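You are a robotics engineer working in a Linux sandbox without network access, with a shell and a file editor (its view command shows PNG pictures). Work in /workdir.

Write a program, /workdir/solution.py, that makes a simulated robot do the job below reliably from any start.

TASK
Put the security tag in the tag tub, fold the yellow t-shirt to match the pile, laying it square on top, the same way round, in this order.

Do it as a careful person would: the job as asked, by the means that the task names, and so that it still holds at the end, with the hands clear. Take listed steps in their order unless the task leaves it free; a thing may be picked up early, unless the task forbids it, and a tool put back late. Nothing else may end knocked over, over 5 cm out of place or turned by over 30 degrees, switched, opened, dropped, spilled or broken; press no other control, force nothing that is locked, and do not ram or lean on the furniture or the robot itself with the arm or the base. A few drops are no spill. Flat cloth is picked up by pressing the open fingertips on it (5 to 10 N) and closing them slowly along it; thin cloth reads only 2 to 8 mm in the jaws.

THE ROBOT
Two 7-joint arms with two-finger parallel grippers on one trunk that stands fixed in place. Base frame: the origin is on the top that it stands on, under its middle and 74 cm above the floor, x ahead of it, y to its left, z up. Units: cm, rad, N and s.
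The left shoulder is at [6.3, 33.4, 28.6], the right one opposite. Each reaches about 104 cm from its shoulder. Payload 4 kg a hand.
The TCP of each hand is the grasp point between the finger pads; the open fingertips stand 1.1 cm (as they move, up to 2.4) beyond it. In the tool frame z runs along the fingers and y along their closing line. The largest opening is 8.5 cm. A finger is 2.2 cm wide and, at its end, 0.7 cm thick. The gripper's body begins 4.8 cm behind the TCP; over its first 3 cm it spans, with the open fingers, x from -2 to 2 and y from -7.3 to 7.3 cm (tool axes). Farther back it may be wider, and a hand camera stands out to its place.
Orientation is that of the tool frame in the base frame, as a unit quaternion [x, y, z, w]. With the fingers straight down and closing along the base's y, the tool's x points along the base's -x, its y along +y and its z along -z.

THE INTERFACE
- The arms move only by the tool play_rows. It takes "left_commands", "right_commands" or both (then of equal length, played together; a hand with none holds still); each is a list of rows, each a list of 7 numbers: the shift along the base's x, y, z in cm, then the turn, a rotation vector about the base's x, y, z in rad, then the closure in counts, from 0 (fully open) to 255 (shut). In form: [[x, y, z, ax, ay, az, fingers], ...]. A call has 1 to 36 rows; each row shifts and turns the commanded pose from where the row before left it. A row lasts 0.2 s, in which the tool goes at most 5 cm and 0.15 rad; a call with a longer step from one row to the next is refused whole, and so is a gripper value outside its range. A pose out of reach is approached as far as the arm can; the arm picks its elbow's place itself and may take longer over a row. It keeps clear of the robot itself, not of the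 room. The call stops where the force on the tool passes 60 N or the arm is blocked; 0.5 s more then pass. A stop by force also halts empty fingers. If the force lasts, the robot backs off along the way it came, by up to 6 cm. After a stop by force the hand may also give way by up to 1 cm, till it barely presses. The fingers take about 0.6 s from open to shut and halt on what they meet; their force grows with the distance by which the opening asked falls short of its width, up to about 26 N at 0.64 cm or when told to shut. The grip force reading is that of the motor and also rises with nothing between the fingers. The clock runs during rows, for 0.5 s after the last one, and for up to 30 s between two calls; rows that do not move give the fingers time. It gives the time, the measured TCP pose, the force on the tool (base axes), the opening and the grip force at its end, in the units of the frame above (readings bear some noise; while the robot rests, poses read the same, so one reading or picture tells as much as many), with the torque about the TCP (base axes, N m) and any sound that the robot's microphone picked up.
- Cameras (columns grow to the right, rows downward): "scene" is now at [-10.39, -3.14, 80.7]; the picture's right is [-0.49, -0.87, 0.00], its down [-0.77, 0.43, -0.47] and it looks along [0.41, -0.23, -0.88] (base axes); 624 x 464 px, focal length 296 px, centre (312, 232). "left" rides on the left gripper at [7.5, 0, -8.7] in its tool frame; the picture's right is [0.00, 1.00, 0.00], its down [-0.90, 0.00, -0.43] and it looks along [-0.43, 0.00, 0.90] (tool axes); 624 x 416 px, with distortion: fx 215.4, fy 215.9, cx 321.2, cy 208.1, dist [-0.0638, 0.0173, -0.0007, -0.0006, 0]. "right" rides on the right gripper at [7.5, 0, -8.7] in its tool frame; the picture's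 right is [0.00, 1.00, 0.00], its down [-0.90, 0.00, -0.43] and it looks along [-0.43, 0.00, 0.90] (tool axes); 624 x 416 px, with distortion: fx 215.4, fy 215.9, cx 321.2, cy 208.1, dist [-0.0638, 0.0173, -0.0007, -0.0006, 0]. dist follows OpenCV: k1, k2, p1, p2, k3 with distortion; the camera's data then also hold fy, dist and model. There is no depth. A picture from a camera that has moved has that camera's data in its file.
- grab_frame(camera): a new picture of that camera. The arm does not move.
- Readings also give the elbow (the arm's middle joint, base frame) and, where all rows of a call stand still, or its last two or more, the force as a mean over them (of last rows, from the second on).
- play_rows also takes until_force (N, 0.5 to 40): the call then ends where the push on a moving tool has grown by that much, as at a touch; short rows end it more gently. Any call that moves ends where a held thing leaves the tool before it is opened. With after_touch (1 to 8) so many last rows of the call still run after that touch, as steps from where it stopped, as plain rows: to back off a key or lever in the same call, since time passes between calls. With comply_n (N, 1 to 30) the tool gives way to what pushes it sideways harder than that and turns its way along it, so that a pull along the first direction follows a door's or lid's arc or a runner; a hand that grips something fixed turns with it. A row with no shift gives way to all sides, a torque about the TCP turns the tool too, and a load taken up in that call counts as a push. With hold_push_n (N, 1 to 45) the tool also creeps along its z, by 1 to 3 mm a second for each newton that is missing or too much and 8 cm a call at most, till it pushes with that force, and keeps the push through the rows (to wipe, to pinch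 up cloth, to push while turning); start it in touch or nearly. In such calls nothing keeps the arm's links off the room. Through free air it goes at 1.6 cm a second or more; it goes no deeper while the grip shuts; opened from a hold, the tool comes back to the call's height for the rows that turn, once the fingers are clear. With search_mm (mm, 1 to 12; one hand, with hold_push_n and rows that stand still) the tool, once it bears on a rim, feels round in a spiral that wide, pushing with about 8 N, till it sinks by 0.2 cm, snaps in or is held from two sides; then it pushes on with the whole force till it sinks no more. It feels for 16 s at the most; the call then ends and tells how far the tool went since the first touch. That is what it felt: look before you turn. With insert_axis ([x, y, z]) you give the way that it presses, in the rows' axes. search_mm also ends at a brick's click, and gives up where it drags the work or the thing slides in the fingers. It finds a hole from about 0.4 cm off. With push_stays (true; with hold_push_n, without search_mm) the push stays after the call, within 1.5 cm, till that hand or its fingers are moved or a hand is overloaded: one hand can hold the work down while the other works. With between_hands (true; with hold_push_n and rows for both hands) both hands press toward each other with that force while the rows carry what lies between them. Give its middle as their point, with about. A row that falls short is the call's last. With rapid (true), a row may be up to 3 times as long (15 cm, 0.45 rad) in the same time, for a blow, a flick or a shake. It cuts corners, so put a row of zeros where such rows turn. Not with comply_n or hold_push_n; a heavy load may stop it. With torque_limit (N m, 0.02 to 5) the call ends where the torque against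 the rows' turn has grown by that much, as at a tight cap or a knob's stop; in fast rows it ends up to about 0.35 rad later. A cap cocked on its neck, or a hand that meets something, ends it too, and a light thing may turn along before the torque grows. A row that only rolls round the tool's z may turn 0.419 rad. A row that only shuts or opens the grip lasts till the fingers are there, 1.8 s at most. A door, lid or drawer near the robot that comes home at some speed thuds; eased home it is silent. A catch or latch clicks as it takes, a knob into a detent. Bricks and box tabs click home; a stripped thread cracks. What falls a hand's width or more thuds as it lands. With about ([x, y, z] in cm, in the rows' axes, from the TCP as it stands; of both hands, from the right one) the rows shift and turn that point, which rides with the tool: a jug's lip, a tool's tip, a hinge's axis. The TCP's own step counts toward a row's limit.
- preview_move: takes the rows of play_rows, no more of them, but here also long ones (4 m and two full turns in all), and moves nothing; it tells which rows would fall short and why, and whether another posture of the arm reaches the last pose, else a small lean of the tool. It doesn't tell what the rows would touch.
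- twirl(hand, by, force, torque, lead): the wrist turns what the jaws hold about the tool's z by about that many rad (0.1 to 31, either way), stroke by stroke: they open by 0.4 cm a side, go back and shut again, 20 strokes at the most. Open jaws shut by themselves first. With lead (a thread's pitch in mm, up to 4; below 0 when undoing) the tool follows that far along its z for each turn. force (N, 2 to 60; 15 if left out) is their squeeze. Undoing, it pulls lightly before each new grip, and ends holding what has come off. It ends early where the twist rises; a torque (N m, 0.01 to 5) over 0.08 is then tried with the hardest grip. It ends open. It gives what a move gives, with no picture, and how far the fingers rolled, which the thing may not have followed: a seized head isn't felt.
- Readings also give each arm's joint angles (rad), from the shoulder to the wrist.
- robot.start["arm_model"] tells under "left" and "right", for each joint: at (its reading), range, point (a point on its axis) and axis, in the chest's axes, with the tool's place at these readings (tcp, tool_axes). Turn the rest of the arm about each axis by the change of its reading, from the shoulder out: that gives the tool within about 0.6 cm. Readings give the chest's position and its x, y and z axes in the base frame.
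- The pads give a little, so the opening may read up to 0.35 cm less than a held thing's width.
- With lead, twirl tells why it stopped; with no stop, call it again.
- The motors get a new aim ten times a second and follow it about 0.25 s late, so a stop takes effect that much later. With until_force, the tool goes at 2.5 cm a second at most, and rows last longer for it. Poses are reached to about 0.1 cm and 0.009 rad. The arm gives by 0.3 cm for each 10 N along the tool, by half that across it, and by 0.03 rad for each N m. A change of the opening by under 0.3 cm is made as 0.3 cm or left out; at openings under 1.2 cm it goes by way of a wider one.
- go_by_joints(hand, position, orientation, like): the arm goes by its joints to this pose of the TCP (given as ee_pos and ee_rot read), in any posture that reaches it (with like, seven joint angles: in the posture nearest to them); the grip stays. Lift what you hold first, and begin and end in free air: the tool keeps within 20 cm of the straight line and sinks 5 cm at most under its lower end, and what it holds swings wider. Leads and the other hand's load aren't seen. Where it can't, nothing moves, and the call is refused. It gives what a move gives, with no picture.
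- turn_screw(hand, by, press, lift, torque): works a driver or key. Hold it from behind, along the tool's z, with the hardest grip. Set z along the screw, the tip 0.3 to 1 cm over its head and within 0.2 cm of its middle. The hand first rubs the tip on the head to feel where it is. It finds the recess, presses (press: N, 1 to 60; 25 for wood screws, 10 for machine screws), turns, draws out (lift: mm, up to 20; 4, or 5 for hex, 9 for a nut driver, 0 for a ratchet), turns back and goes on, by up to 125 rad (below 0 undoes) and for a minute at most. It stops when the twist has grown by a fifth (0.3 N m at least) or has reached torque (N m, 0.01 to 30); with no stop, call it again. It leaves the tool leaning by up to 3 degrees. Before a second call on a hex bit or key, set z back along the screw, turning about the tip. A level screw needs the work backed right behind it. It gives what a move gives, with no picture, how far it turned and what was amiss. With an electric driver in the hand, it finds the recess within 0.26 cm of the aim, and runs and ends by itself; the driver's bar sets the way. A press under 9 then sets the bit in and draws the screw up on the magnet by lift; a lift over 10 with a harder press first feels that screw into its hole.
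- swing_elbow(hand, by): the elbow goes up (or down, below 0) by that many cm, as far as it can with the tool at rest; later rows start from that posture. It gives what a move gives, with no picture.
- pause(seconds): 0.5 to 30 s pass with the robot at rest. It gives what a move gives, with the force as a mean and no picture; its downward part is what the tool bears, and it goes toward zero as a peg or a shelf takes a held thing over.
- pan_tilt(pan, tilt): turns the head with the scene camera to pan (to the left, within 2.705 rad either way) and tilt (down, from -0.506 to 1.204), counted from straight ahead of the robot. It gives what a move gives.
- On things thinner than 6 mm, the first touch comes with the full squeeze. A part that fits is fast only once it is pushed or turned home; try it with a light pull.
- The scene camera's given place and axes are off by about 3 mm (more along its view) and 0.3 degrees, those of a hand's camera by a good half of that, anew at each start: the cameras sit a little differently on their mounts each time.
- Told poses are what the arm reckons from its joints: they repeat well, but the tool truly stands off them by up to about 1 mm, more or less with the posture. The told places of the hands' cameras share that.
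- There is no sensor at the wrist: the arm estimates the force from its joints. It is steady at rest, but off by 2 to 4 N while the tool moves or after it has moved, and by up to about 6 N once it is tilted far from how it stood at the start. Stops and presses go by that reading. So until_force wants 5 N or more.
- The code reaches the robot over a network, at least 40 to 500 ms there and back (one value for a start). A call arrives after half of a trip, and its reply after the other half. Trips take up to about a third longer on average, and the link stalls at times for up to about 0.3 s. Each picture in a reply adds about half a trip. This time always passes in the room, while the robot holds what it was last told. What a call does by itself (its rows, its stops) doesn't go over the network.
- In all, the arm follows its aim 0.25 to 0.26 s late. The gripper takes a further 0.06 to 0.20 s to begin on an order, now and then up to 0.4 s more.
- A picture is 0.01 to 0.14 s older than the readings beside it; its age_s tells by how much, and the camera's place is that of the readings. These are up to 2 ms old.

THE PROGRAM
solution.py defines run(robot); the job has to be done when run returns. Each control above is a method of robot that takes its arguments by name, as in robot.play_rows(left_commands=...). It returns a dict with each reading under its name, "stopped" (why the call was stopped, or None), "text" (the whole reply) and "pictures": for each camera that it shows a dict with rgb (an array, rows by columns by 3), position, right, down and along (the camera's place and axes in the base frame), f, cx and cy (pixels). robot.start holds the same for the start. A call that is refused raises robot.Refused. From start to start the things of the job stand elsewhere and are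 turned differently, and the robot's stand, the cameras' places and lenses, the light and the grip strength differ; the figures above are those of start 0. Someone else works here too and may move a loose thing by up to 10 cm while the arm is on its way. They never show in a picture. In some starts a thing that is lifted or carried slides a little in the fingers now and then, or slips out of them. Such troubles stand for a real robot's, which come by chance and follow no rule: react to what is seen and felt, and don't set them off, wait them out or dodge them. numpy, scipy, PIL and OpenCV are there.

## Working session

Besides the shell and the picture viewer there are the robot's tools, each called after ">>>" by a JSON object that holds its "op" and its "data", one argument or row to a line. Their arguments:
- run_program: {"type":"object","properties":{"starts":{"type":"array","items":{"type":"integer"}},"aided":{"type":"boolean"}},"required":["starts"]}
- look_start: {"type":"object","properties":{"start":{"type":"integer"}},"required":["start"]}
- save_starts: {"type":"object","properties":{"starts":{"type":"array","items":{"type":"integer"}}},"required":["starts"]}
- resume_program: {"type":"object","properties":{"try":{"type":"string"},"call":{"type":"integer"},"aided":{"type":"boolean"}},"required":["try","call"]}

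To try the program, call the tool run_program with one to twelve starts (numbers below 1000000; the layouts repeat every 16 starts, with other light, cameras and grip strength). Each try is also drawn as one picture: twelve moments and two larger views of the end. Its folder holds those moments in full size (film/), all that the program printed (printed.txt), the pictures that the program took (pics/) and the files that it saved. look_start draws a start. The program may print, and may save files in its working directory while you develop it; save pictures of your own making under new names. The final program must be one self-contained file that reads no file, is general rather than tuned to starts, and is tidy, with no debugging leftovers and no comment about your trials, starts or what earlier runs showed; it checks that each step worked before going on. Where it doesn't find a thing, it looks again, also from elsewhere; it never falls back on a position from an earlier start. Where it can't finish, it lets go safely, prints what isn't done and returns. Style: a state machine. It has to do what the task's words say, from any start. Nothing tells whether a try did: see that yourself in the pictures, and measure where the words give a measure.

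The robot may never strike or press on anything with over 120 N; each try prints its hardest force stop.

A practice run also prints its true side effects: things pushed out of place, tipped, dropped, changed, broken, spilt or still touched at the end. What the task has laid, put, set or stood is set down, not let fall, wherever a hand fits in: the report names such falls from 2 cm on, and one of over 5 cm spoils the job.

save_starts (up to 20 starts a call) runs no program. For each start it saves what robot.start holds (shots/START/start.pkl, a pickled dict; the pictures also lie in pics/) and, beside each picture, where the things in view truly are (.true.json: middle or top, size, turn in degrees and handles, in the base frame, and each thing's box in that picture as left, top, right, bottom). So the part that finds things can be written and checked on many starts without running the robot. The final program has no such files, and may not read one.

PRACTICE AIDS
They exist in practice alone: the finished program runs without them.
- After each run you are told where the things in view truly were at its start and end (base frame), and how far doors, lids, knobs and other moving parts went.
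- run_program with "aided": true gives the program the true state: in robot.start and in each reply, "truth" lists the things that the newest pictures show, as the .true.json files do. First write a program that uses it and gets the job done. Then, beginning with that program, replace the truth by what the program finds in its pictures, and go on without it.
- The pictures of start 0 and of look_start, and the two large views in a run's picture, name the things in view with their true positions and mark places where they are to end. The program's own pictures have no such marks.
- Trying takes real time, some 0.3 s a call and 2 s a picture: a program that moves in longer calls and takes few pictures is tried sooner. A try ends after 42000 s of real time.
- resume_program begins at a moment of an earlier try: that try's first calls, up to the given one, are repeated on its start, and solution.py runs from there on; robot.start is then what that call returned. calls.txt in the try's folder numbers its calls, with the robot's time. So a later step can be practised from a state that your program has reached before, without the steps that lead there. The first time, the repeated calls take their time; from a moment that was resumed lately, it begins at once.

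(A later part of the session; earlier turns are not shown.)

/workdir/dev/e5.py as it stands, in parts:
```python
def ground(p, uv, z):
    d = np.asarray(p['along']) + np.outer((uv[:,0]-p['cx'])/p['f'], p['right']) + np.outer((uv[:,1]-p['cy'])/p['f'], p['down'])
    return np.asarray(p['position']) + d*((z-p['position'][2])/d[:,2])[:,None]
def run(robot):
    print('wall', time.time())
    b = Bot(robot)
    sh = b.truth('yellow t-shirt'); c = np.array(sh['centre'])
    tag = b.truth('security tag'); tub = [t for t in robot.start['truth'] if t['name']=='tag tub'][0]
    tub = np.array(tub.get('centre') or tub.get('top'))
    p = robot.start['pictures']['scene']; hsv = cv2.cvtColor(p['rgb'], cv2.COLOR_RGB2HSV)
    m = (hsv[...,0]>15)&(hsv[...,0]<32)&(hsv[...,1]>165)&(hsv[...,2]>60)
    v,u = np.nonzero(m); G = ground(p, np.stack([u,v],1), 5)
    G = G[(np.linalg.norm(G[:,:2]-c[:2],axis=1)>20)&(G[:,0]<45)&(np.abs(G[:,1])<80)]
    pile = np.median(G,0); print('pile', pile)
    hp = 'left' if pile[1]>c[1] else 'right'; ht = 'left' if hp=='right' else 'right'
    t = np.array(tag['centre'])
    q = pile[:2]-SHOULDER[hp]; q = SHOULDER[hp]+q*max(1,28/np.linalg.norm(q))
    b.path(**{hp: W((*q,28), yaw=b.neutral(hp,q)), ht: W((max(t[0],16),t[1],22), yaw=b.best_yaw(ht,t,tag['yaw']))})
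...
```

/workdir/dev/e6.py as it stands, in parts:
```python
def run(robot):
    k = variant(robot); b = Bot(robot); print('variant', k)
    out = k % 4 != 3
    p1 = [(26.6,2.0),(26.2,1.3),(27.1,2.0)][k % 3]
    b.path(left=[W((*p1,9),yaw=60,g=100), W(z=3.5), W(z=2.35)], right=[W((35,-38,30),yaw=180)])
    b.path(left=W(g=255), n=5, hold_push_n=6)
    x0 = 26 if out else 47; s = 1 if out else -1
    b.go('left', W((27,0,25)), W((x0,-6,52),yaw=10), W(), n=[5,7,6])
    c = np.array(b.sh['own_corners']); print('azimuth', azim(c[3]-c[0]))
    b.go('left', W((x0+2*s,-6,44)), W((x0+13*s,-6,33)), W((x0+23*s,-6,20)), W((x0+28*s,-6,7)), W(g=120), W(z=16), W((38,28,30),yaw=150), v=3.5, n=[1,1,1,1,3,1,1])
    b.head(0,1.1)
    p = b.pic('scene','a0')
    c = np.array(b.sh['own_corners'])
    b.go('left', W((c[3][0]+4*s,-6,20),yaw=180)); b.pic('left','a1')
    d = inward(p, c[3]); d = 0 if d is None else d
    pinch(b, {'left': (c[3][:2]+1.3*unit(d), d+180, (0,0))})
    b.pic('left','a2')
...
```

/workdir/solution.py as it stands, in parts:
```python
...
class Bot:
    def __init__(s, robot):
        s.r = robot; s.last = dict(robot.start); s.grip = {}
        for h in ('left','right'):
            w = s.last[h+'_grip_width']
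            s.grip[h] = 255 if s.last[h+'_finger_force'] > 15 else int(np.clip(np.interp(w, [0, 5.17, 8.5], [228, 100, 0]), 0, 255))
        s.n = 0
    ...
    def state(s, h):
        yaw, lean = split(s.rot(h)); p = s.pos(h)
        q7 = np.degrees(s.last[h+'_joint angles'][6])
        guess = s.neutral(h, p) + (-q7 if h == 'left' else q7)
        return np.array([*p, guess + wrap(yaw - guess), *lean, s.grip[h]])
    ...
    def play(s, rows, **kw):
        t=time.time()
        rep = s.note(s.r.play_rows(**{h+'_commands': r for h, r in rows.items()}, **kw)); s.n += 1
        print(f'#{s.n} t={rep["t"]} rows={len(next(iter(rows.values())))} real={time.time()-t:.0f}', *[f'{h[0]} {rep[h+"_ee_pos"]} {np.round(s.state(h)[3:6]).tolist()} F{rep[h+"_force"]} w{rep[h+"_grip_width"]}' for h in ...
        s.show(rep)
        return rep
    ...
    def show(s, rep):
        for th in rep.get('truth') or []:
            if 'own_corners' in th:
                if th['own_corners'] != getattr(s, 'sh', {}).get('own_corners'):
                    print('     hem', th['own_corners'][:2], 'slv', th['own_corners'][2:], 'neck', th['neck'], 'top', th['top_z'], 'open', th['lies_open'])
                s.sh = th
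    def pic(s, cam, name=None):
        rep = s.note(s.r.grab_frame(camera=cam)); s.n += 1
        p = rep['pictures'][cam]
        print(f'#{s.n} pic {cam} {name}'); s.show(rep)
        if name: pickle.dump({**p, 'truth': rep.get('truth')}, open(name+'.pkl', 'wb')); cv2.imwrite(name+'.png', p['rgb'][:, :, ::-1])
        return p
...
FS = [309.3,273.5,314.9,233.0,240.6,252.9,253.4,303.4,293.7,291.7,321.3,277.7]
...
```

```bash
cd /workdir; cat > dev/lib0.py <<'E'
import numpy as np, cv2, time, pickle, json, builtins
from scipy.spatial.transform import Rotation as Rot
def print(*a, **k):
    with open('log.txt', 'a') as f: builtins.print(*a, **k, file=f)

DOWN = Rot.from_quat([0, 1, 0, 0])
SHOULDER = {'left': np.array([6.0, 33.0, 28.6]), 'right': np.array([6.0, -33.0, 28.6])}
WRIST = 30.95
def wrap(a): return (a + 180.0) % 360.0 - 180.0
def unit(deg): return np.array([np.cos(np.radians(deg)), np.sin(np.radians(deg))])
def azim(v): return float(np.degrees(np.arctan2(v[1], v[0])))
def tilt(lean): return Rot.from_rotvec(np.radians([lean[1], -lean[0], 0]))
def orient(yaw, lean=(0, 0)):
    return tilt(lean) * Rot.from_euler('z', yaw, degrees=True) * DOWN
def split(R):
    z = R.apply([0, 0, 1]); a = np.degrees(np.arccos(np.clip(-z[2], -1, 1))); n = np.hypot(z[0], z[1])
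    lean = z[:2] / n * a if n > 1e-9 else np.zeros(2)
    return float(np.degrees((tilt(lean).inv() * R * DOWN.inv()).as_rotvec()[2])), lean
def wrist(p, lean): return np.asarray(p[:3], float) - WRIST*tilt(lean).apply([0, 0, -1])
def span(h, p, lean): return np.linalg.norm(wrist(p, lean) - SHOULDER[h])
def reach_lean(h, p, lean=(0, 0), axis=None):
    lean = np.array(lean, float); s = span(h, p, lean)
    if 26 <= s <= 69: return lean
    out = np.asarray(p[:2]) - SHOULDER[h][:2]; out = out/np.linalg.norm(out)
    d = out if s > 69 else -out
    dirs = [d] if axis is None else [unit(axis)*np.sign(unit(axis)@d+1e-9), -unit(axis)*np.sign(unit(axis)@d+1e-9)]
    for a in range(2, 70, 2):
        for d in dirs:
            if 26 <= span(h, p, lean+a*d) <= 69: return lean+a*d
    return lean
def neutral(h, p, lean=(0, 0)): return azim(wrist(p, lean)[:2] - SHOULDER[h][:2]) + 180.0
def count(width): return int(np.clip(np.interp(width, [0, 2.7, 4.5, 5.2, 8.5], [228, 165, 120, 100, 0]), 0, 255))
def tip(width): return float(np.interp(width, [0, 2, 3.5, 5.2, 7, 8.5], [2.4, 2.38, 2.3, 2.1, 1.65, 1.1]))

class W:
    def __init__(s, p=None, yaw=None, lean=None, g=None, z=None, d=None, fix=False):
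        s.p, s.yaw, s.lean, s.g, s.z, s.d, s.fix = p, yaw, lean, g, z, d, fix

class Bot:
    def __init__(s, robot):
        s.r = robot; s.last = dict(robot.start); s.cmd = {}; s.n = 0
        for h in ('left','right'):
            g = 255 if s.last[h+'_finger_force'] > 15 else count(s.last[h+'_grip_width'])
            s.cmd[h] = np.array([*s.measured(h), g])
        s.show(robot.start)
    def note(s, rep, what=''):
        s.last = {**s.last, **rep}
        if rep.get('stopped'): print('STOPPED', what, rep['stopped'][:150])
        return rep
    def pos(s, h): return np.array(s.last[h+'_ee_pos'], float)
    def force(s, h): return np.array(s.last[h+'_force'], float)
    def measured(s, h):
        yaw, lean = split(Rot.from_quat(s.last[h+'_ee_rot'])); p = s.pos(h)
        q7 = np.degrees(s.last[h+'_joint angles'][6])
        guess = neutral(h, p, lean) + (-q7 if h == 'left' else q7)
        return np.array([*p, guess + wrap(yaw - guess), *lean])
    def best_yaw(s, h, p, yaw):
        n = neutral(h, p); return n + wrap(2*(yaw - n))/2
    def targets(s, h, pts):
        out = [s.cmd[h].copy()]
        for w in pts:
            t = out[-1].copy()
            if w.p is not None: t[:len(w.p)] = w.p
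            if w.d is not None: t[:3] += w.d
            if w.z is not None: t[2] = w.z
            if w.lean is not None: t[4:6] = w.lean
            if not w.fix: t[4:6] = reach_lean(h, t, t[4:6])
            if w.yaw is not None: n = neutral(h, t, t[4:6]); t[3] = n + wrap(w.yaw - n)
            if w.g is not None: t[6] = w.g
            out.append(t)
        return out
    def path(s, left=None, right=None, v=4.5, w=0.14, n=1, **kw):
        T = {h: s.targets(h, p if isinstance(p, list) else [p]) for h, p in (('left', left), ('right', right)) if p is not None}
        m = max(len(t) for t in T.values()) - 1
        for t in T.values(): t += [t[-1]]*(m+1-len(t))
        ns = [n]*m if np.isscalar(n) else list(n)
        vs = [v]*m if np.isscalar(v) else list(v)
        for t in T.values():
            for i in range(m):
                d = t[i+1]-t[i]
                ns[i] = max(ns[i], int(np.ceil(np.linalg.norm(d[:3])/vs[i] - 1e-6)), int(np.ceil(np.radians(np.linalg.norm(d[3:6]))*1.03/w - 1e-6)))
        while True:
            S = {h: [t[0]] + [t[i] + (t[i+1]-t[i])*(k+1)/ns[i] for i in range(m) for k in range(ns[i])] for h, t in T.items()}
            rows = {}
            for h, X in S.items():
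                Rs = [orient(x[3], x[4:6]) for x in X]
                rows[h] = [[*map(float, X[k+1][:3]-X[k][:3]), *map(float, (Rs[k+1]*Rs[k].inv()).as_rotvec()), int(round(X[k+1][6]))] for k in range(len(X)-1)]
            bad = {int(np.searchsorted(np.cumsum(ns), k, side='right')) for r in rows.values() for k, x in enumerate(r) if np.linalg.norm(x[3:6]) > 0.149}
            if not bad: break
            for i in bad: ns[i] += 1
        for i in range(0, sum(ns), 36):
            t = time.time(); j = min(i+36, sum(ns))
            rep = s.note(s.r.play_rows(**{h+'_commands': r[i:j] for h, r in rows.items()}, **kw)); s.n += 1
            txt = []
            for h in rows:
                c = S[h][j].copy(); me = s.measured(h); err = np.linalg.norm(c[:3]-me[:3])
                if rep.get('stopped') or 'hold_push_n' in kw or (err > 0.25 and np.linalg.norm(s.force(h)) < 4): c[:6] = me
                s.cmd[h] = c
                txt.append(f'{h[0]} {rep[h+"_ee_pos"]} {np.round(me[3:6]).tolist()} F{rep[h+"_force"]} w{rep[h+"_grip_width"]}' + (f' ERR{err:.1f}' if err > 0.6 else ''))
            print(f'#{s.n} t={rep["t"]} rows={j-i} real={time.time()-t:.0f}', *txt)
            s.show(rep)
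            if rep.get('stopped'): break
        return rep
    def go(s, h, *pts, **kw):
        return s.path(**{h: list(pts)}, **kw)
    def show(s, rep):
        for th in rep.get('truth') or []:
            if 'own_corners' in th:
                if th['own_corners'] != getattr(s, 'sh', {}).get('own_corners'):
                    print('     hem', th['own_corners'][:2], 'slv', th['own_corners'][2:], 'neck', th['neck'], 'top', th['top_z'], 'open', th['lies_open'])
                s.sh = th; s.c = np.array(th['own_corners']+[th['neck']])
    def pic(s, cam, name=None):
        rep = s.note(s.r.grab_frame(camera=cam)); s.n += 1
        p = rep['pictures'][cam]
        print(f'#{s.n} pic {cam} {name}'); s.show(rep)
        if name: pickle.dump({**p, 'truth': rep.get('truth')}, open(name+'.pkl', 'wb')); cv2.imwrite(name+'.png', p['rgb'][:, :, ::-1])
        return p
    def head(s, pan, tilt):
        s.n += 1
        return s.note(s.r.pan_tilt(pan=pan, tilt=tilt))
    def pause(s, t):
        s.n += 1
        rep = s.note(s.r.pause(seconds=t)); s.show(rep)
        return rep

def variant(robot):
    return int(np.argmin(np.abs(np.array(FS)-robot.start['pictures']['scene']['f'])))
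def project(p,P):
    P=np.asarray(P,float); d=P-np.asarray(p['position'])
    z=d@np.asarray(p['along']); z=np.where(z>1e-3,z,1e-3)
    x=d@np.asarray(p['right'])/z; y=d@np.asarray(p['down'])/z
    if 'dist' in p:
        k1,k2,p1,p2,k3=p['dist']; r=x*x+y*y; g=1+k1*r+k2*r*r+k3*r**3
        x,y=x*g+2*p1*x*y+p2*(r+2*x*x), y*g+p1*(r+2*y*y)+2*p2*x*y
    return np.stack([p['cx']+p['f']*x,p['cy']+p.get('fy',p['f'])*y],-1)
def yellow_pts(p, c, r, z=0.8):
    g = np.arange(-r, r+.01, .25); X, Y = np.meshgrid(g, g); k = X*X+Y*Y <= r*r
    P = np.stack([X[k]+c[0], Y[k]+c[1], np.full(k.sum(), z)], 1)
    uv = np.round(project(p, P)-.5).astype(int); H, Wd = p['rgb'].shape[:2]
    ok = (uv[:,0]>=0)&(uv[:,0]<Wd)&(uv[:,1]>=0)&(uv[:,1]<H); P, uv = P[ok], uv[ok]
    c3 = p['rgb'][uv[:,1], uv[:,0]].astype(float)
    return P[(c3[:,2] < 0.5*c3[:,0]) & (c3[:,1] > 0.55*c3[:,0])][:, :2]
def inward(p, c, default):
    Q = yellow_pts(p, c, 5.0)
    return default if len(Q) < 10 else azim(Q.mean(0)-np.asarray(c)[:2])
def extreme(p, c, r, d):
    Q = yellow_pts(p, c, r)
    if len(Q) < 10: return np.array(c[:2])
    s = Q@unit(d); return Q[s > s.max()-0.3].mean(0)

def pinch(b, spots, width=5.0, press=0.15, via=9):
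    """spots: hand -> (xy of the fingertips, yaw[, lean]); position-controlled press and close"""
    A, B = {}, {}
    for h, sp in spots.items():
        xy, yaw = sp[:2]
        lean = np.array(sp[2], float) if len(sp) > 2 else np.zeros(2)
        for _ in range(2):
            ax = tilt(lean).apply([0, 0, -1]); p = np.array([*xy, 0]) - ax*2.4
            lean = reach_lean(h, p, lean, axis=yaw)
        ax = tilt(lean).apply([0, 0, -1]); rise = 1.1*np.hypot(ax[0], ax[1])
        at = lambda w, dz: np.array([*xy, rise+dz]) - ax*tip(w)
        A[h] = [W(at(width, via), yaw=yaw, lean=lean, g=count(width), fix=True), W(at(width, 1.2), fix=True)]
        B[h] = [W(at(width, -press+0.1), fix=True)] + [W(at(w, -press+0.1)+(0.02*(-1)**i, 0, 0), g=count(w) if w > 0 else 255, fix=True) for i, w in enumerate(np.linspace(width, 0, 5)[1:])] + [W(d=(0.02,0,0.02), fix=True)]
    b.path(**A)
    b.path(**B, n=[2,1,1,1,1,1])
E
python3 - <<'E'
import pickle
S=[13+16*k for k in range(12)]
print([pickle.load(open(f'/workdir/shots/{s}/start.pkl','rb'))['pictures']['scene']['f'] for s in S])
E
```

```text
[319.6, 319.9, 259.3, 298.7, 248.5, 249.5, 272.0, 266.3, 241.1, 297.4, 251.8, 284.9]
```

```bash
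cd /workdir; ls; ls runs | tail -30; cat dev/lib0.py; cat mk.sh
```

```text
cam.py
dev
mk.sh
mont.py
ov.py
pics
runs
shots
solution.py
start0
v
002_start14
003_start14
004_start14
005_start14
006_start1
006_start10
006_start13
006_start2
006_start4
006_start6
008_start110
008_start126
008_start14
008_start142
008_start158
008_start174
008_start190
008_start30
008_start46
008_start62
008_start78
008_start94
import numpy as np, cv2, time, pickle, json, builtins
from scipy.spatial.transform import Rotation as Rot
def print(*a, **k):
    with open('log.txt', 'a') as f: builtins.print(*a, **k, file=f)

DOWN = Rot.from_quat([0, 1, 0, 0])
SHOULDER = {'left': np.array([6.0, 33.0, 28.6]), 'right': np.array([6.0, -33.0, 28.6])}
WRIST = 30.95
def wrap(a): return (a + 180.0) % 360.0 - 180.0
def unit(deg): return np.array([np.cos(np.radians(deg)), np.sin(np.radians(deg))])
def azim(v): return float(np.degrees(np.arctan2(v[1], v[0])))
def tilt(lean): return Rot.from_rotvec(np.radians([lean[1], -lean[0], 0]))
def orient(yaw, lean=(0, 0)):
    return tilt(lean) * Rot.from_euler('z', yaw, degrees=True) * DOWN
def split(R):
    z = R.apply([0, 0, 1]); a = np.degrees(np.arccos(np.clip(-z[2], -1, 1))); n = np.hypot(z[0], z[1])
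    lean = z[:2] / n * a if n > 1e-9 else np.zeros(2)
    return float(np.degrees((tilt(lean).inv() * R * DOWN.inv()).as_rotvec()[2])), lean
def wrist(p, lean): return np.asarray(p[:3], float) - WRIST*tilt(lean).apply([0, 0, -1])
def span(h, p, lean): return np.linalg.norm(wrist(p, lean) - SHOULDER[h])
def reach_lean(h, p, lean=(0, 0), axis=None):
    lean = np.array(lean, float); s = span(h, p, lean)
    if 26 <= s <= 69: return lean
    out = np.asarray(p[:2]) - SHOULDER[h][:2]; out = out/np.linalg.norm(out)
    d = out if s > 69 else -out
    dirs = [d] if axis is None else [unit(axis)*np.sign(unit(axis)@d+1e-9), -unit(axis)*np.sign(unit(axis)@d+1e-9)]
    for a in range(2, 70, 2):
        for d in dirs:
            if 26 <= span(h, p, lean+a*d) <= 69: return lean+a*d
    return lean
def neutral(h, p, lean=(0, 0)): return azim(wrist(p, lean)[:2] - SHOULDER[h][:2]) + 180.0
def count(width): return int(np.clip(np.interp(width, [0, 2.7, 4.5, 5.2, 8.5], [228, 165, 120, 100, 0]), 0, 255))
def tip(width): return float(np.interp(width, [0, 2, 3.5, 5.2, 7, 8.5], [2.4, 2.38, 2.3, 2.1, 1.65, 1.1]))

class W:
    def __init__(s, p=None, yaw=None, lean=None, g=None, z=None, d=None, fix=False):
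        s.p, s.yaw, s.lean, s.g, s.z, s.d, s.fix = p, yaw, lean, g, z, d, fix

class Bot:
    def __init__(s, robot):
        s.r = robot; s.last = dict(robot.start); s.cmd = {}; s.n = 0
        for h in ('left','right'):
            g = 255 if s.last[h+'_finger_force'] > 15 else count(s.last[h+'_grip_width'])
            s.cmd[h] = np.array([*s.measured(h), g])
        s.show(robot.start)
    def note(s, rep, what=''):
        s.last = {**s.last, **rep}
        if rep.get('stopped'): print('STOPPED', what, rep['stopped'][:150])
        return rep
    def pos(s, h): return np.array(s.last[h+'_ee_pos'], float)
    def force(s, h): return np.array(s.last[h+'_force'], float)
    def measured(s, h):
        yaw, lean = split(Rot.from_quat(s.last[h+'_ee_rot'])); p = s.pos(h)
        q7 = np.degrees(s.last[h+'_joint angles'][6])
        guess = neutral(h, p, lean) + (-q7 if h == 'left' else q7)
        return np.array([*p, guess + wrap(yaw - guess), *lean])
    def best_yaw(s, h, p, yaw):
        n = neutral(h, p); return n + wrap(2*(yaw - n))/2
    def targets(s, h, pts):
        out = [s.cmd[h].copy()]
        for w in pts:
            t = out[-1].copy()
            if w.p is not None: t[:len(w.p)] = w.p
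            if w.d is not None: t[:3] += w.d
            if w.z is not None: t[2] = w.z
            if w.lean is not None: t[4:6] = w.lean
            if not w.fix: t[4:6] = reach_lean(h, t, t[4:6])
            if w.yaw is not None: n = neutral(h, t, t[4:6]); t[3] = n + wrap(w.yaw - n)
            if w.g is not None: t[6] = w.g
            out.append(t)
        return out
    def path(s, left=None, right=None, v=4.5, w=0.14, n=1, **kw):
        T = {h: s.targets(h, p if isinstance(p, list) else [p]) for h, p in (('left', left), ('right', right)) if p is not None}
        m = max(len(t) for t in T.values()) - 1
        for t in T.values(): t += [t[-1]]*(m+1-len(t))
        ns = [n]*m if np.isscalar(n) else list(n)
        vs = [v]*m if np.isscalar(v) else list(v)
        for t in T.values():
            for i in range(m):
                d = t[i+1]-t[i]
                ns[i] = max(ns[i], int(np.ceil(np.linalg.norm(d[:3])/vs[i] - 1e-6)), int(np.ceil(np.radians(np.linalg.norm(d[3:6]))*1.03/w - 1e-6)))
        while True:
            S = {h: [t[0]] + [t[i] + (t[i+1]-t[i])*(k+1)/ns[i] for i in range(m) for k in range(ns[i])] for h, t in T.items()}
            rows = {}
            for h, X in S.items():
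                Rs = [orient(x[3], x[4:6]) for x in X]
                rows[h] = [[*map(float, X[k+1][:3]-X[k][:3]), *map(float, (Rs[k+1]*Rs[k].inv()).as_rotvec()), int(round(X[k+1][6]))] for k in range(len(X)-1)]
            bad = {int(np.searchsorted(np.cumsum(ns), k, side='right')) for r in rows.values() for k, x in enumerate(r) if np.linalg.norm(x[3:6]) > 0.149}
            if not bad: break
            for i in bad: ns[i] += 1
        for i in range(0, sum(ns), 36):
            t = time.time(); j = min(i+36, sum(ns))
            rep = s.note(s.r.play_rows(**{h+'_commands': r[i:j] for h, r in rows.items()}, **kw)); s.n += 1
            txt = []
            for h in rows:
                c = S[h][j].copy(); me = s.measured(h); err = np.linalg.norm(c[:3]-me[:3])
                if rep.get('stopped') or 'hold_push_n' in kw or (err > 0.25 and np.linalg.norm(s.force(h)) < 4): c[:6] = me
                s.cmd[h] = c
                txt.append(f'{h[0]} {rep[h+"_ee_pos"]} {np.round(me[3:6]).tolist()} F{rep[h+"_force"]} w{rep[h+"_grip_width"]}' + (f' ERR{err:.1f}' if err > 0.6 else ''))
            print(f'#{s.n} t={rep["t"]} rows={j-i} real={time.time()-t:.0f}', *txt)
            s.show(rep)
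            if rep.get('stopped'): break
        return rep
    def go(s, h, *pts, **kw):
        return s.path(**{h: list(pts)}, **kw)
    def show(s, rep):
        for th in rep.get('truth') or []:
            if 'own_corners' in th:
                if th['own_corners'] != getattr(s, 'sh', {}).get('own_corners'):
                    print('     hem', th['own_corners'][:2], 'slv', th['own_corners'][2:], 'neck', th['neck'], 'top', th['top_z'], 'open', th['lies_open'])
                s.sh = th; s.c = np.array(th['own_corners']+[th['neck']])
    def pic(s, cam, name=None):
        rep = s.note(s.r.grab_frame(camera=cam)); s.n += 1
        p = rep['pictures'][cam]
        print(f'#{s.n} pic {cam} {name}'); s.show(rep)
        if name: pickle.dump({**p, 'truth': rep.get('truth')}, open(name+'.pkl', 'wb')); cv2.imwrite(name+'.png', p['rgb'][:, :, ::-1])
        return p
    def head(s, pan, tilt):
        s.n += 1
        return s.note(s.r.pan_tilt(pan=pan, tilt=tilt))
    def pause(s, t):
        s.n += 1
        rep = s.note(s.r.pause(seconds=t)); s.show(rep)
        return rep

def variant(robot):
    return int(np.argmin(np.abs(np.array(FS)-robot.start['pictures']['scene']['f'])))
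def project(p,P):
    P=np.asarray(P,float); d=P-np.asarray(p['position'])
    z=d@np.asarray(p['along']); z=np.where(z>1e-3,z,1e-3)
    x=d@np.asarray(p['right'])/z; y=d@np.asarray(p['down'])/z
    if 'dist' in p:
        k1,k2,p1,p2,k3=p['dist']; r=x*x+y*y; g=1+k1*r+k2*r*r+k3*r**3
        x,y=x*g+2*p1*x*y+p2*(r+2*x*x), y*g+p1*(r+2*y*y)+2*p2*x*y
    return np.stack([p['cx']+p['f']*x,p['cy']+p.get('fy',p['f'])*y],-1)
def yellow_pts(p, c, r, z=0.8):
    g = np.arange(-r, r+.01, .25); X, Y = np.meshgrid(g, g); k = X*X+Y*Y <= r*r
    P = np.stack([X[k]+c[0], Y[k]+c[1], np.full(k.sum(), z)], 1)
    uv = np.round(project(p, P)-.5).astype(int); H, Wd = p['rgb'].shape[:2]
    ok = (uv[:,0]>=0)&(uv[:,0]<Wd)&(uv[:,1]>=0)&(uv[:,1]<H); P, uv = P[ok], uv[ok]
    c3 = p['rgb'][uv[:,1], uv[:,0]].astype(float)
    return P[(c3[:,2] < 0.5*c3[:,0]) & (c3[:,1] > 0.55*c3[:,0])][:, :2]
def inward(p, c, default):
    Q = yellow_pts(p, c, 5.0)
    return default if len(Q) < 10 else azim(Q.mean(0)-np.asarray(c)[:2])
def extreme(p, c, r, d):
    Q = yellow_pts(p, c, r)
    if len(Q) < 10: return np.array(c[:2])
    s = Q@unit(d); return Q[s > s.max()-0.3].mean(0)

def pinch(b, spots, width=5.0, press=0.15, via=9):
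    """spots: hand -> (xy of the fingertips, yaw[, lean]); position-controlled press and close"""
    A, B = {}, {}
    for h, sp in spots.items():
        xy, yaw = sp[:2]
        lean = np.array(sp[2], float) if len(sp) > 2 else np.zeros(2)
        for _ in range(2):
            ax = tilt(lean).apply([0, 0, -1]); p = np.array([*xy, 0]) - ax*2.4
            lean = reach_lean(h, p, lean, axis=yaw)
        ax = tilt(lean).apply([0, 0, -1]); rise = 1.1*np.hypot(ax[0], ax[1])
        at = lambda w, dz: np.array([*xy, rise+dz]) - ax*tip(w)
        A[h] = [W(at(width, via), yaw=yaw, lean=lean, g=count(width), fix=True), W(at(width, 1.2), fix=True)]
        B[h] = [W(at(width, -press+0.1), fix=True)] + [W(at(w, -press+0.1)+(0.02*(-1)**i, 0, 0), g=count(w) if w > 0 else 255, fix=True) for i, w in enumerate(np.linspace(width, 0, 5)[1:])] + [W(d=(0.02,0,0.02), fix=True)]
    b.path(**A)
    b.path(**B, n=[2,1,1,1,1,1])
#!/bin/bash
cat dev/lib0.py dev/$1.py > solution.py
```

```bash
cd /workdir; cat dev/e6.py; cat mont.py; cat ov.py; cat cam.py; cat shots/13/pics/*scene*.true.json | head -120
```

```text
def run(robot):
    k = variant(robot); b = Bot(robot); print('variant', k)
    out = k % 4 != 3
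    p1 = [(26.6,2.0),(26.2,1.3),(27.1,2.0)][k % 3]
    b.path(left=[W((*p1,9),yaw=60,g=100), W(z=3.5), W(z=2.35)], right=[W((35,-38,30),yaw=180)])
    b.path(left=W(g=255), n=5, hold_push_n=6)
    x0 = 26 if out else 47; s = 1 if out else -1
    b.go('left', W((27,0,25)), W((x0,-6,52),yaw=10), W(), n=[5,7,6])
    c = np.array(b.sh['own_corners']); print('azimuth', azim(c[3]-c[0]))
    b.go('left', W((x0+2*s,-6,44)), W((x0+13*s,-6,33)), W((x0+23*s,-6,20)), W((x0+28*s,-6,7)), W(g=120), W(z=16), W((38,28,30),yaw=150), v=3.5, n=[1,1,1,1,3,1,1])
    b.head(0,1.1)
    p = b.pic('scene','a0')
    c = np.array(b.sh['own_corners'])
    b.go('left', W((c[3][0]+4*s,-6,20),yaw=180)); b.pic('left','a1')
    d = inward(p, c[3]); d = 0 if d is None else d
    pinch(b, {'left': (c[3][:2]+1.3*unit(d), d+180, (0,0))})
    b.pic('left','a2')
    b.go('left', W(d=(0,5,9)), W(d=(0,5,2), lean=(0,-15)))
    p = b.pic('scene','a3')
    c = np.array(b.sh['own_corners'])
    d = inward(p, c[0]); d = 0 if d is None else d
    pinch(b, {'right': (c[0][:2]+1.3*unit(d), d+180, (0,0))})
    b.pic('right','a4')
    X = 21; yS = 8; dv = [30,31,32][k % 3]
    b.path(left=[W((28,yS-2,26),yaw=110,lean=(0,0)), W((X,yS,50),yaw=90), W()], right=[W((28,yS-dv+3,20),yaw=250), W((X,yS-dv,43),yaw=270), W()], v=4, n=[1,1,4])
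    b.pic('scene','a5')
    lay = [(3,44),(14,35),(26,24),(36,13),(42,5)]
    b.path(left=[W((X+dx,yS,z)) for dx,z in lay[:-1]]+[W((X+39,yS,4))],
           right=[W((X+dx,yS-dv,z-7)) for dx,z in lay[:-2]]+[W((X+30,yS-dv,8)), W((X+32,yS-dv,3.2))], v=3.5)
    b.pic('scene','a6')
    if k in (0,1,2,3):
        b.path(left=[W(g=170), W(d=(0,2,8))], right=[W(g=170), W(d=(1,-2,8))], n=[3,2])
        b.path(left=W((40,30,28),yaw=150), right=W((42,-6,30),yaw=180))
        b.pic('right','a7')
        b.go('right', W((40,-38,30)))
        b.pic('scene','a8')
        return
    fh = [5,6.5,8,9.5][k % 4]
    L, R = b.pos('left'), b.pos('right')
    def arc(P, d, s):
        return [W(P+(s*d*0.3,0,0.45*d), z=2.6+0.5*d), W(P+(s*d*0.9,0,0), z=2.6+0.7*d), W(P+(s*d*1.5,0,0), z=2.8+0.5*d), W(P+(s*(2*d-1.5),0,0), z=3.6)]
    b.path(left=arc(L,11.5,-1), right=arc(R,fh-1,-1), v=3)
    b.path(left=[W(g=175,d=(-1,0,0)), W(d=(-2,0,6)), W((36,28,26))], right=[W(g=175,d=(-1,0,0)), W(d=(-2,0,6)), W((36,-36,26))], n=[3,2,1])
    p = b.pic('scene','a7')
    c = np.array(b.sh['own_corners'])
    pinch(b, {'left': (c[2][:2]+(1.0,-1.2), 90, (0,0)), 'right': (c[1][:2]+(1.0,1.3), 270, (0,0))})
    L, R = b.pos('left'), b.pos('right')
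    b.path(left=arc(L,11.5,1), right=arc(R,fh-1,1), v=3)
    b.path(left=[W(g=175,d=(1,0,0)), W(d=(2,0,6)), W((36,28,26))], right=[W(g=175,d=(1,0,0)), W(d=(2,0,6)), W((40,-6,24),yaw=180)], n=[3,2,1])
    b.pic('right','a8')
import sys,cv2,numpy as np
def mont(files,out,cols=2,scale=1.0,label=True):
    ims=[]
    for f in files:
        im=cv2.imread(f)
        if im is None: print('missing',f); continue
        if scale!=1: im=cv2.resize(im,None,fx=scale,fy=scale,interpolation=cv2.INTER_AREA if scale<1 else cv2.INTER_CUBIC)
        if label: cv2.putText(im,'/'.join(f.split('/')[-2:])[-28:-4],(4,14),0,0.45,(0,0,255),1)
        ims.append(im)
    H=max(i.shape[0] for i in ims);W=max(i.shape[1] for i in ims)
    rows=(len(ims)+cols-1)//cols
    o=np.zeros((rows*H,cols*W,3),np.uint8)
    for k,i in enumerate(ims): o[k//cols*H:k//cols*H+i.shape[0],k%cols*W:k%cols*W+i.shape[1]]=i
    cv2.imwrite(out,o)
if __name__=='__main__':
    mont(sys.argv[3:],'/workdir/v/m.png',int(sys.argv[1]),float(sys.argv[2]))
import sys,pickle,numpy as np,cv2
from cam import *
# usage: ov.py x0 x1 y0 y1 scale z cols files...
x0,x1,y0,y1,s,z=map(float,sys.argv[1:7]); cols=int(sys.argv[7])
ims=[]
for f in sys.argv[8:]:
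    p=pickle.load(open(f,'rb'))
    im=grid(ortho(p,x0,x1,y0,y1,s,z),x0,x1,y0,y1,s,5 if s>7 else 10)[:,:,::-1].copy()
    for t in (p.get('truth') or []):
        if 'own_corners' in t:
            for i,c in enumerate(t['own_corners']+[t['neck']]):
                q=(int((y1-c[1])*s),int((x1-c[0])*s)); cv2.circle(im,q,2,(255,0,0),-1); cv2.putText(im,str(i),q,0,.5,(255,0,0),1)
    cv2.putText(im,'/'.join(f.split('/')[-2:])[:-4],(4,14),0,0.45,(0,0,255),1)
    ims.append(im)
while len(ims)%cols: ims.append(ims[0]*0)
cv2.imwrite('v/m.png',np.vstack([np.hstack(ims[i:i+cols]) for i in range(0,len(ims),cols)]))
import numpy as np, cv2
def project(p,P):
    P=np.asarray(P,float); d=P-np.asarray(p['position'])
    z=d@np.asarray(p['along']); z=np.where(z>1e-3,z,1e-3)
    x=d@np.asarray(p['right'])/z; y=d@np.asarray(p['down'])/z
    if 'dist' in p:
        k1,k2,p1,p2,k3=p['dist']; r=x*x+y*y; g=1+k1*r+k2*r*r+k3*r**3
        x,y=x*g+2*p1*x*y+p2*(r+2*x*x), y*g+p1*(r+2*y*y)+2*p2*x*y
    return np.stack([p['cx']+p['f']*x,p['cy']+p.get('fy',p['f'])*y],-1)
def ortho(p,x0,x1,y0,y1,s,z=0):
    xs=x1-(np.arange(int((x1-x0)*s))+.5)/s; ys=y1-(np.arange(int((y1-y0)*s))+.5)/s
    X,Y=np.meshgrid(xs,ys,indexing='ij')
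    uv=project(p,np.stack([X,Y,np.full_like(X,z)],-1)).astype(np.float32)-0.5
    return cv2.remap(p['rgb'],uv[...,0],uv[...,1],cv2.INTER_CUBIC)
def grid(im,x0,x1,y0,y1,s,step=10):
    im=np.ascontiguousarray(im)
    for x in range(int(np.ceil(x0/step))*step,int(x1)+1,step):
        for y in range(int(np.ceil(y0/step))*step,int(y1)+1,step):
            cv2.drawMarker(im,(int((y1-y)*s),int((x1-x)*s)),(255,0,0) if (x==0 or y==0) else (255,255,255),cv2.MARKER_CROSS,5,1)
    return im
{"time_s": 0.0, "things": [{"name": "security tag", "centre": [31.8, -20.4, 1.1], "size": [5.6, 2.2, 2.1], "yaw": -60.0, "tilt": 0, "foot_top_z": [0.0, 2.1], "box": [330, 220, 347, 236]}, {"name": "tag tub", "top": [10.1, -19.1, 0.4], "size": [10.4, 10.4], "yaw": 90.0}, {"name": "yellow t-shirt", "centre": [19.6, 8.5, 2.8], "corners": [[25.9, 0.8, 4.3], [25.7, 20.1, 0.4], [10.3, 16.0, 1.7], [16.5, -3.1, 1.5]], "top_z": 7.9, "own_corners": [[12.6, 11.9, 0.2], [22.3, 11.9, 0.1], [15.9, 0.6, 0.1], [15.9, 5.2, 3.6]], "lies_open": 0.22, "neck": [17.2, 4.8, 2.9], "box": [195, 256, 292, 335]}]}
```

```bash
cd /workdir; ls runs/005_start14 runs/005_start14/pics runs/005_start14/film; ls start0/pics; python3 mont.py 2 1.0 start0/pics/000_scene.png shots/13/pics/000_scene.png shots/14/pics/000_scene.png shots/10/pics/000_scene.png
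```

```text
runs/005_start14:
a0.pkl
a0.png
a1.pkl
a1.png
a2.pkl
a2.png
a3.pkl
a3.png
calls.txt
film
film.png
pics
printed.txt
solution.py

runs/005_start14/film:
00_0s.png
01_6s.png
02_14s.png
03_14s.png
04_19s.png
05_27s.png
06_34s.png
07_40s.png
08_40s.png
09_40s.png
10_42s.png
11_43s.png

runs/005_start14/pics:
020_right.json
020_right.png
025_right.json
025_right.png
029_scene.json
029_scene.png
031_scene.json
031_scene.png
032_right.json
032_right.png
000_left.json
000_left.png
000_right.json
000_right.png
000_scene.json
000_scene.png
```

View /workdir/v/m.png

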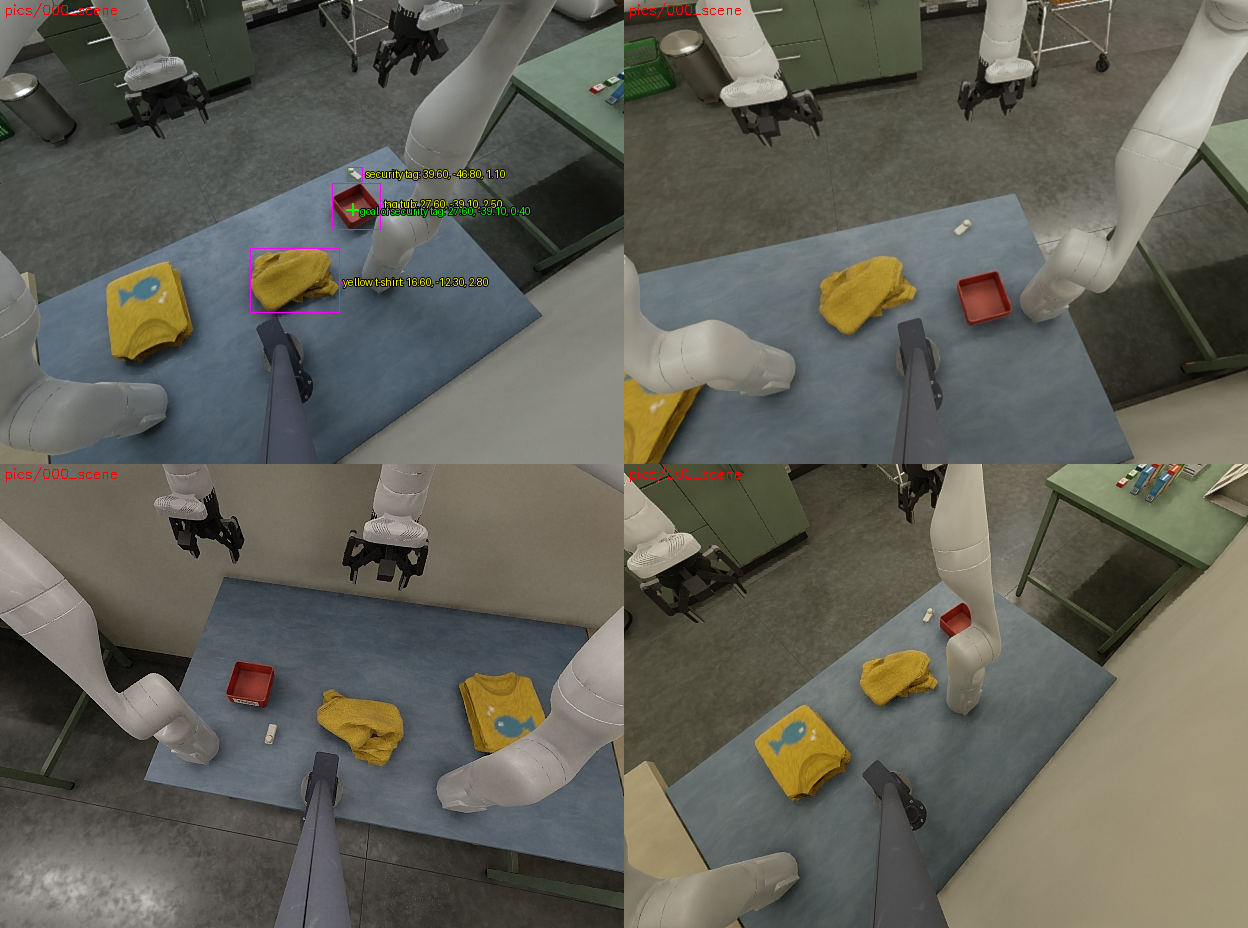

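```bash
cd /workdir; python3 mont.py 2 1.0 runs/005_start14/a0.png runs/005_start14/a1.png runs/005_start14/a2.png runs/005_start14/a3.png runs/005_start14/film/11_43s.png runs/005_start14/film/06_34s.png; cat runs/005_start14/printed.txt | tail -40; cat runs/005_start14/solution.py | tail -30
```

```text
#1 t=29.5 rows=7 real=34 r [19.15, 2.91, 4.02] [210.0, 0.0, 0.0] F[0.8, 0.5, -0.7] w5.19
     hem [[37.3, 2.1, 0.2], [33.0, 19.4, 0.3]] slv [[30.9, 22.8, 20.1], [19.6, 1.5, 0.4]] neck [34.4, 11.6, 3.8] top 24.8 open 0.25
#2 t=30.7 rows=2 real=19 r [19.22, 3.07, 2.35] [210.0, -0.0, 0.0] F[-0.6, -0.2, 6.3] w5.24
     hem [[37.3, 2.1, 0.2], [33.0, 19.4, 0.3]] slv [[30.9, 22.8, 20.1], [19.6, 1.4, 0.6]] neck [34.4, 11.6, 3.8] top 24.8 open 0.25
#3 t=34.5 rows=6 real=88 r [19.26, 3.25, 2.74] [210.0, 0.0, 1.0] F[-0.7, 2.8, 12.6] w0.4
     hem [[37.4, 2.2, 0.2], [33.0, 19.4, 0.3]] slv [[30.9, 22.8, 20.1], [19.2, 3.1, 1.5]] neck [34.3, 11.7, 3.7] top 24.8 open 0.24
#4 pic right a0
#5 t=38.7 rows=15 real=136 l [25.08, 13.06, 43.99] [90.0, 0.0, -0.0] F[-1.1, -0.9, -0.2] w0.2 r [24.95, -24.33, 43.39] [270.0, 1.0, 0.0] F[-0.4, 0.6, -1.2] w0.35
     hem [[26.4, -13.7, 8.7], [27.7, 13.6, 16.7]] slv [[25.6, 11.4, 39.9], [25.1, -24.4, 42.2]] neck [30.4, -8.3, 32.7] top 44.8 open 0.23
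#7 pic scene a1
     hem [[26.3, -13.7, 8.7], [26.6, 14.0, 16.6]] slv [[25.6, 11.5, 39.9], [25.1, -24.4, 42.2]] neck [30.6, -8.3, 32.8] top 44.8 open 0.23
#8 t=42.0 rows=3 real=32 l [25.1, 14.57, 43.94] [90.0, 0.0, -0.0] F[-1.4, -1.1, -1.2] w0.2 r [24.97, -25.85, 43.34] [270.0, 1.0, 0.0] F[-0.9, 0.7, -2.3] w0.35
     hem [[25.8, -13.4, 9.3], [25.6, 14.1, 16.9]] slv [[25.5, 12.7, 39.9], [25.1, -25.9, 42.1]] neck [28.8, -8.9, 33.7] top 44.7 open 0.19
#9 pic scene a2
     hem [[26.1, -13.4, 9.3], [25.8, 14.1, 16.8]] slv [[25.5, 12.7, 39.9], [25.1, -25.9, 42.1]] neck [29.0, -8.9, 33.7] top 44.7 open 0.19
#10 pic right a3
     hem [[26.0, -13.4, 9.3], [25.9, 14.1, 16.8]] slv [[25.5, 12.7, 39.9], [25.1, -25.9, 42.1]] neck [28.8, -8.9, 33.6] top 44.7 open 0.19
                if th['own_corners'] != getattr(s, 'sh', {}).get('own_corners'):
                    print('     hem', th['own_corners'][:2], 'slv', th['own_corners'][2:], 'neck', th['neck'], 'top', th['top_z'], 'open', th['lies_open'])
                s.sh = th
    def pic(s, cam, name=None):
        rep = s.note(s.r.grab_frame(camera=cam)); s.n += 1
        p = rep['pictures'][cam]
        print(f'#{s.n} pic {cam} {name}'); s.show(rep)
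        if name: pickle.dump({**p, 'truth': rep.get('truth')}, open(name+'.pkl', 'wb')); cv2.imwrite(name+'.png', p['rgb'][:, :, ::-1])
        return p
    def head(s, pan, tilt):
        s.n += 1
        return s.note(s.r.pan_tilt(pan=pan, tilt=tilt))
    def pause(s, t):
        s.n += 1
        rep = s.note(s.r.pause(seconds=t)); s.show(rep)
        return rep
    def truth(s, name):
        return [x for x in s.r.start['truth'] if x['name'] == name and 'centre' in x][0]
def run(robot):
    b = Bot(robot)
    b.go('right', W((19.2,3.0,9),yaw=210,g=100), W(z=4))
    b.go('right', W(z=2.1), n=2)
    b.go('right', W(z=2.35,g=255), W(), n=[5,1])
    b.pic('right','a0')
    b.path(left=[W((30,18,34)), W((25,13,44),yaw=90), W()], right=[W((22,-6,20),yaw=230), W((25,-24,44),yaw=270), W()], v=4, n=[1,1,2])
    b.head(-0.1,0.95)
    b.pic('scene','a1')
    b.path(left=W(d=(0,1.5,0)), right=W(d=(0,-1.5,0)), n=3)
    b.pic('scene','a2')
    b.pic('right','a3')
```

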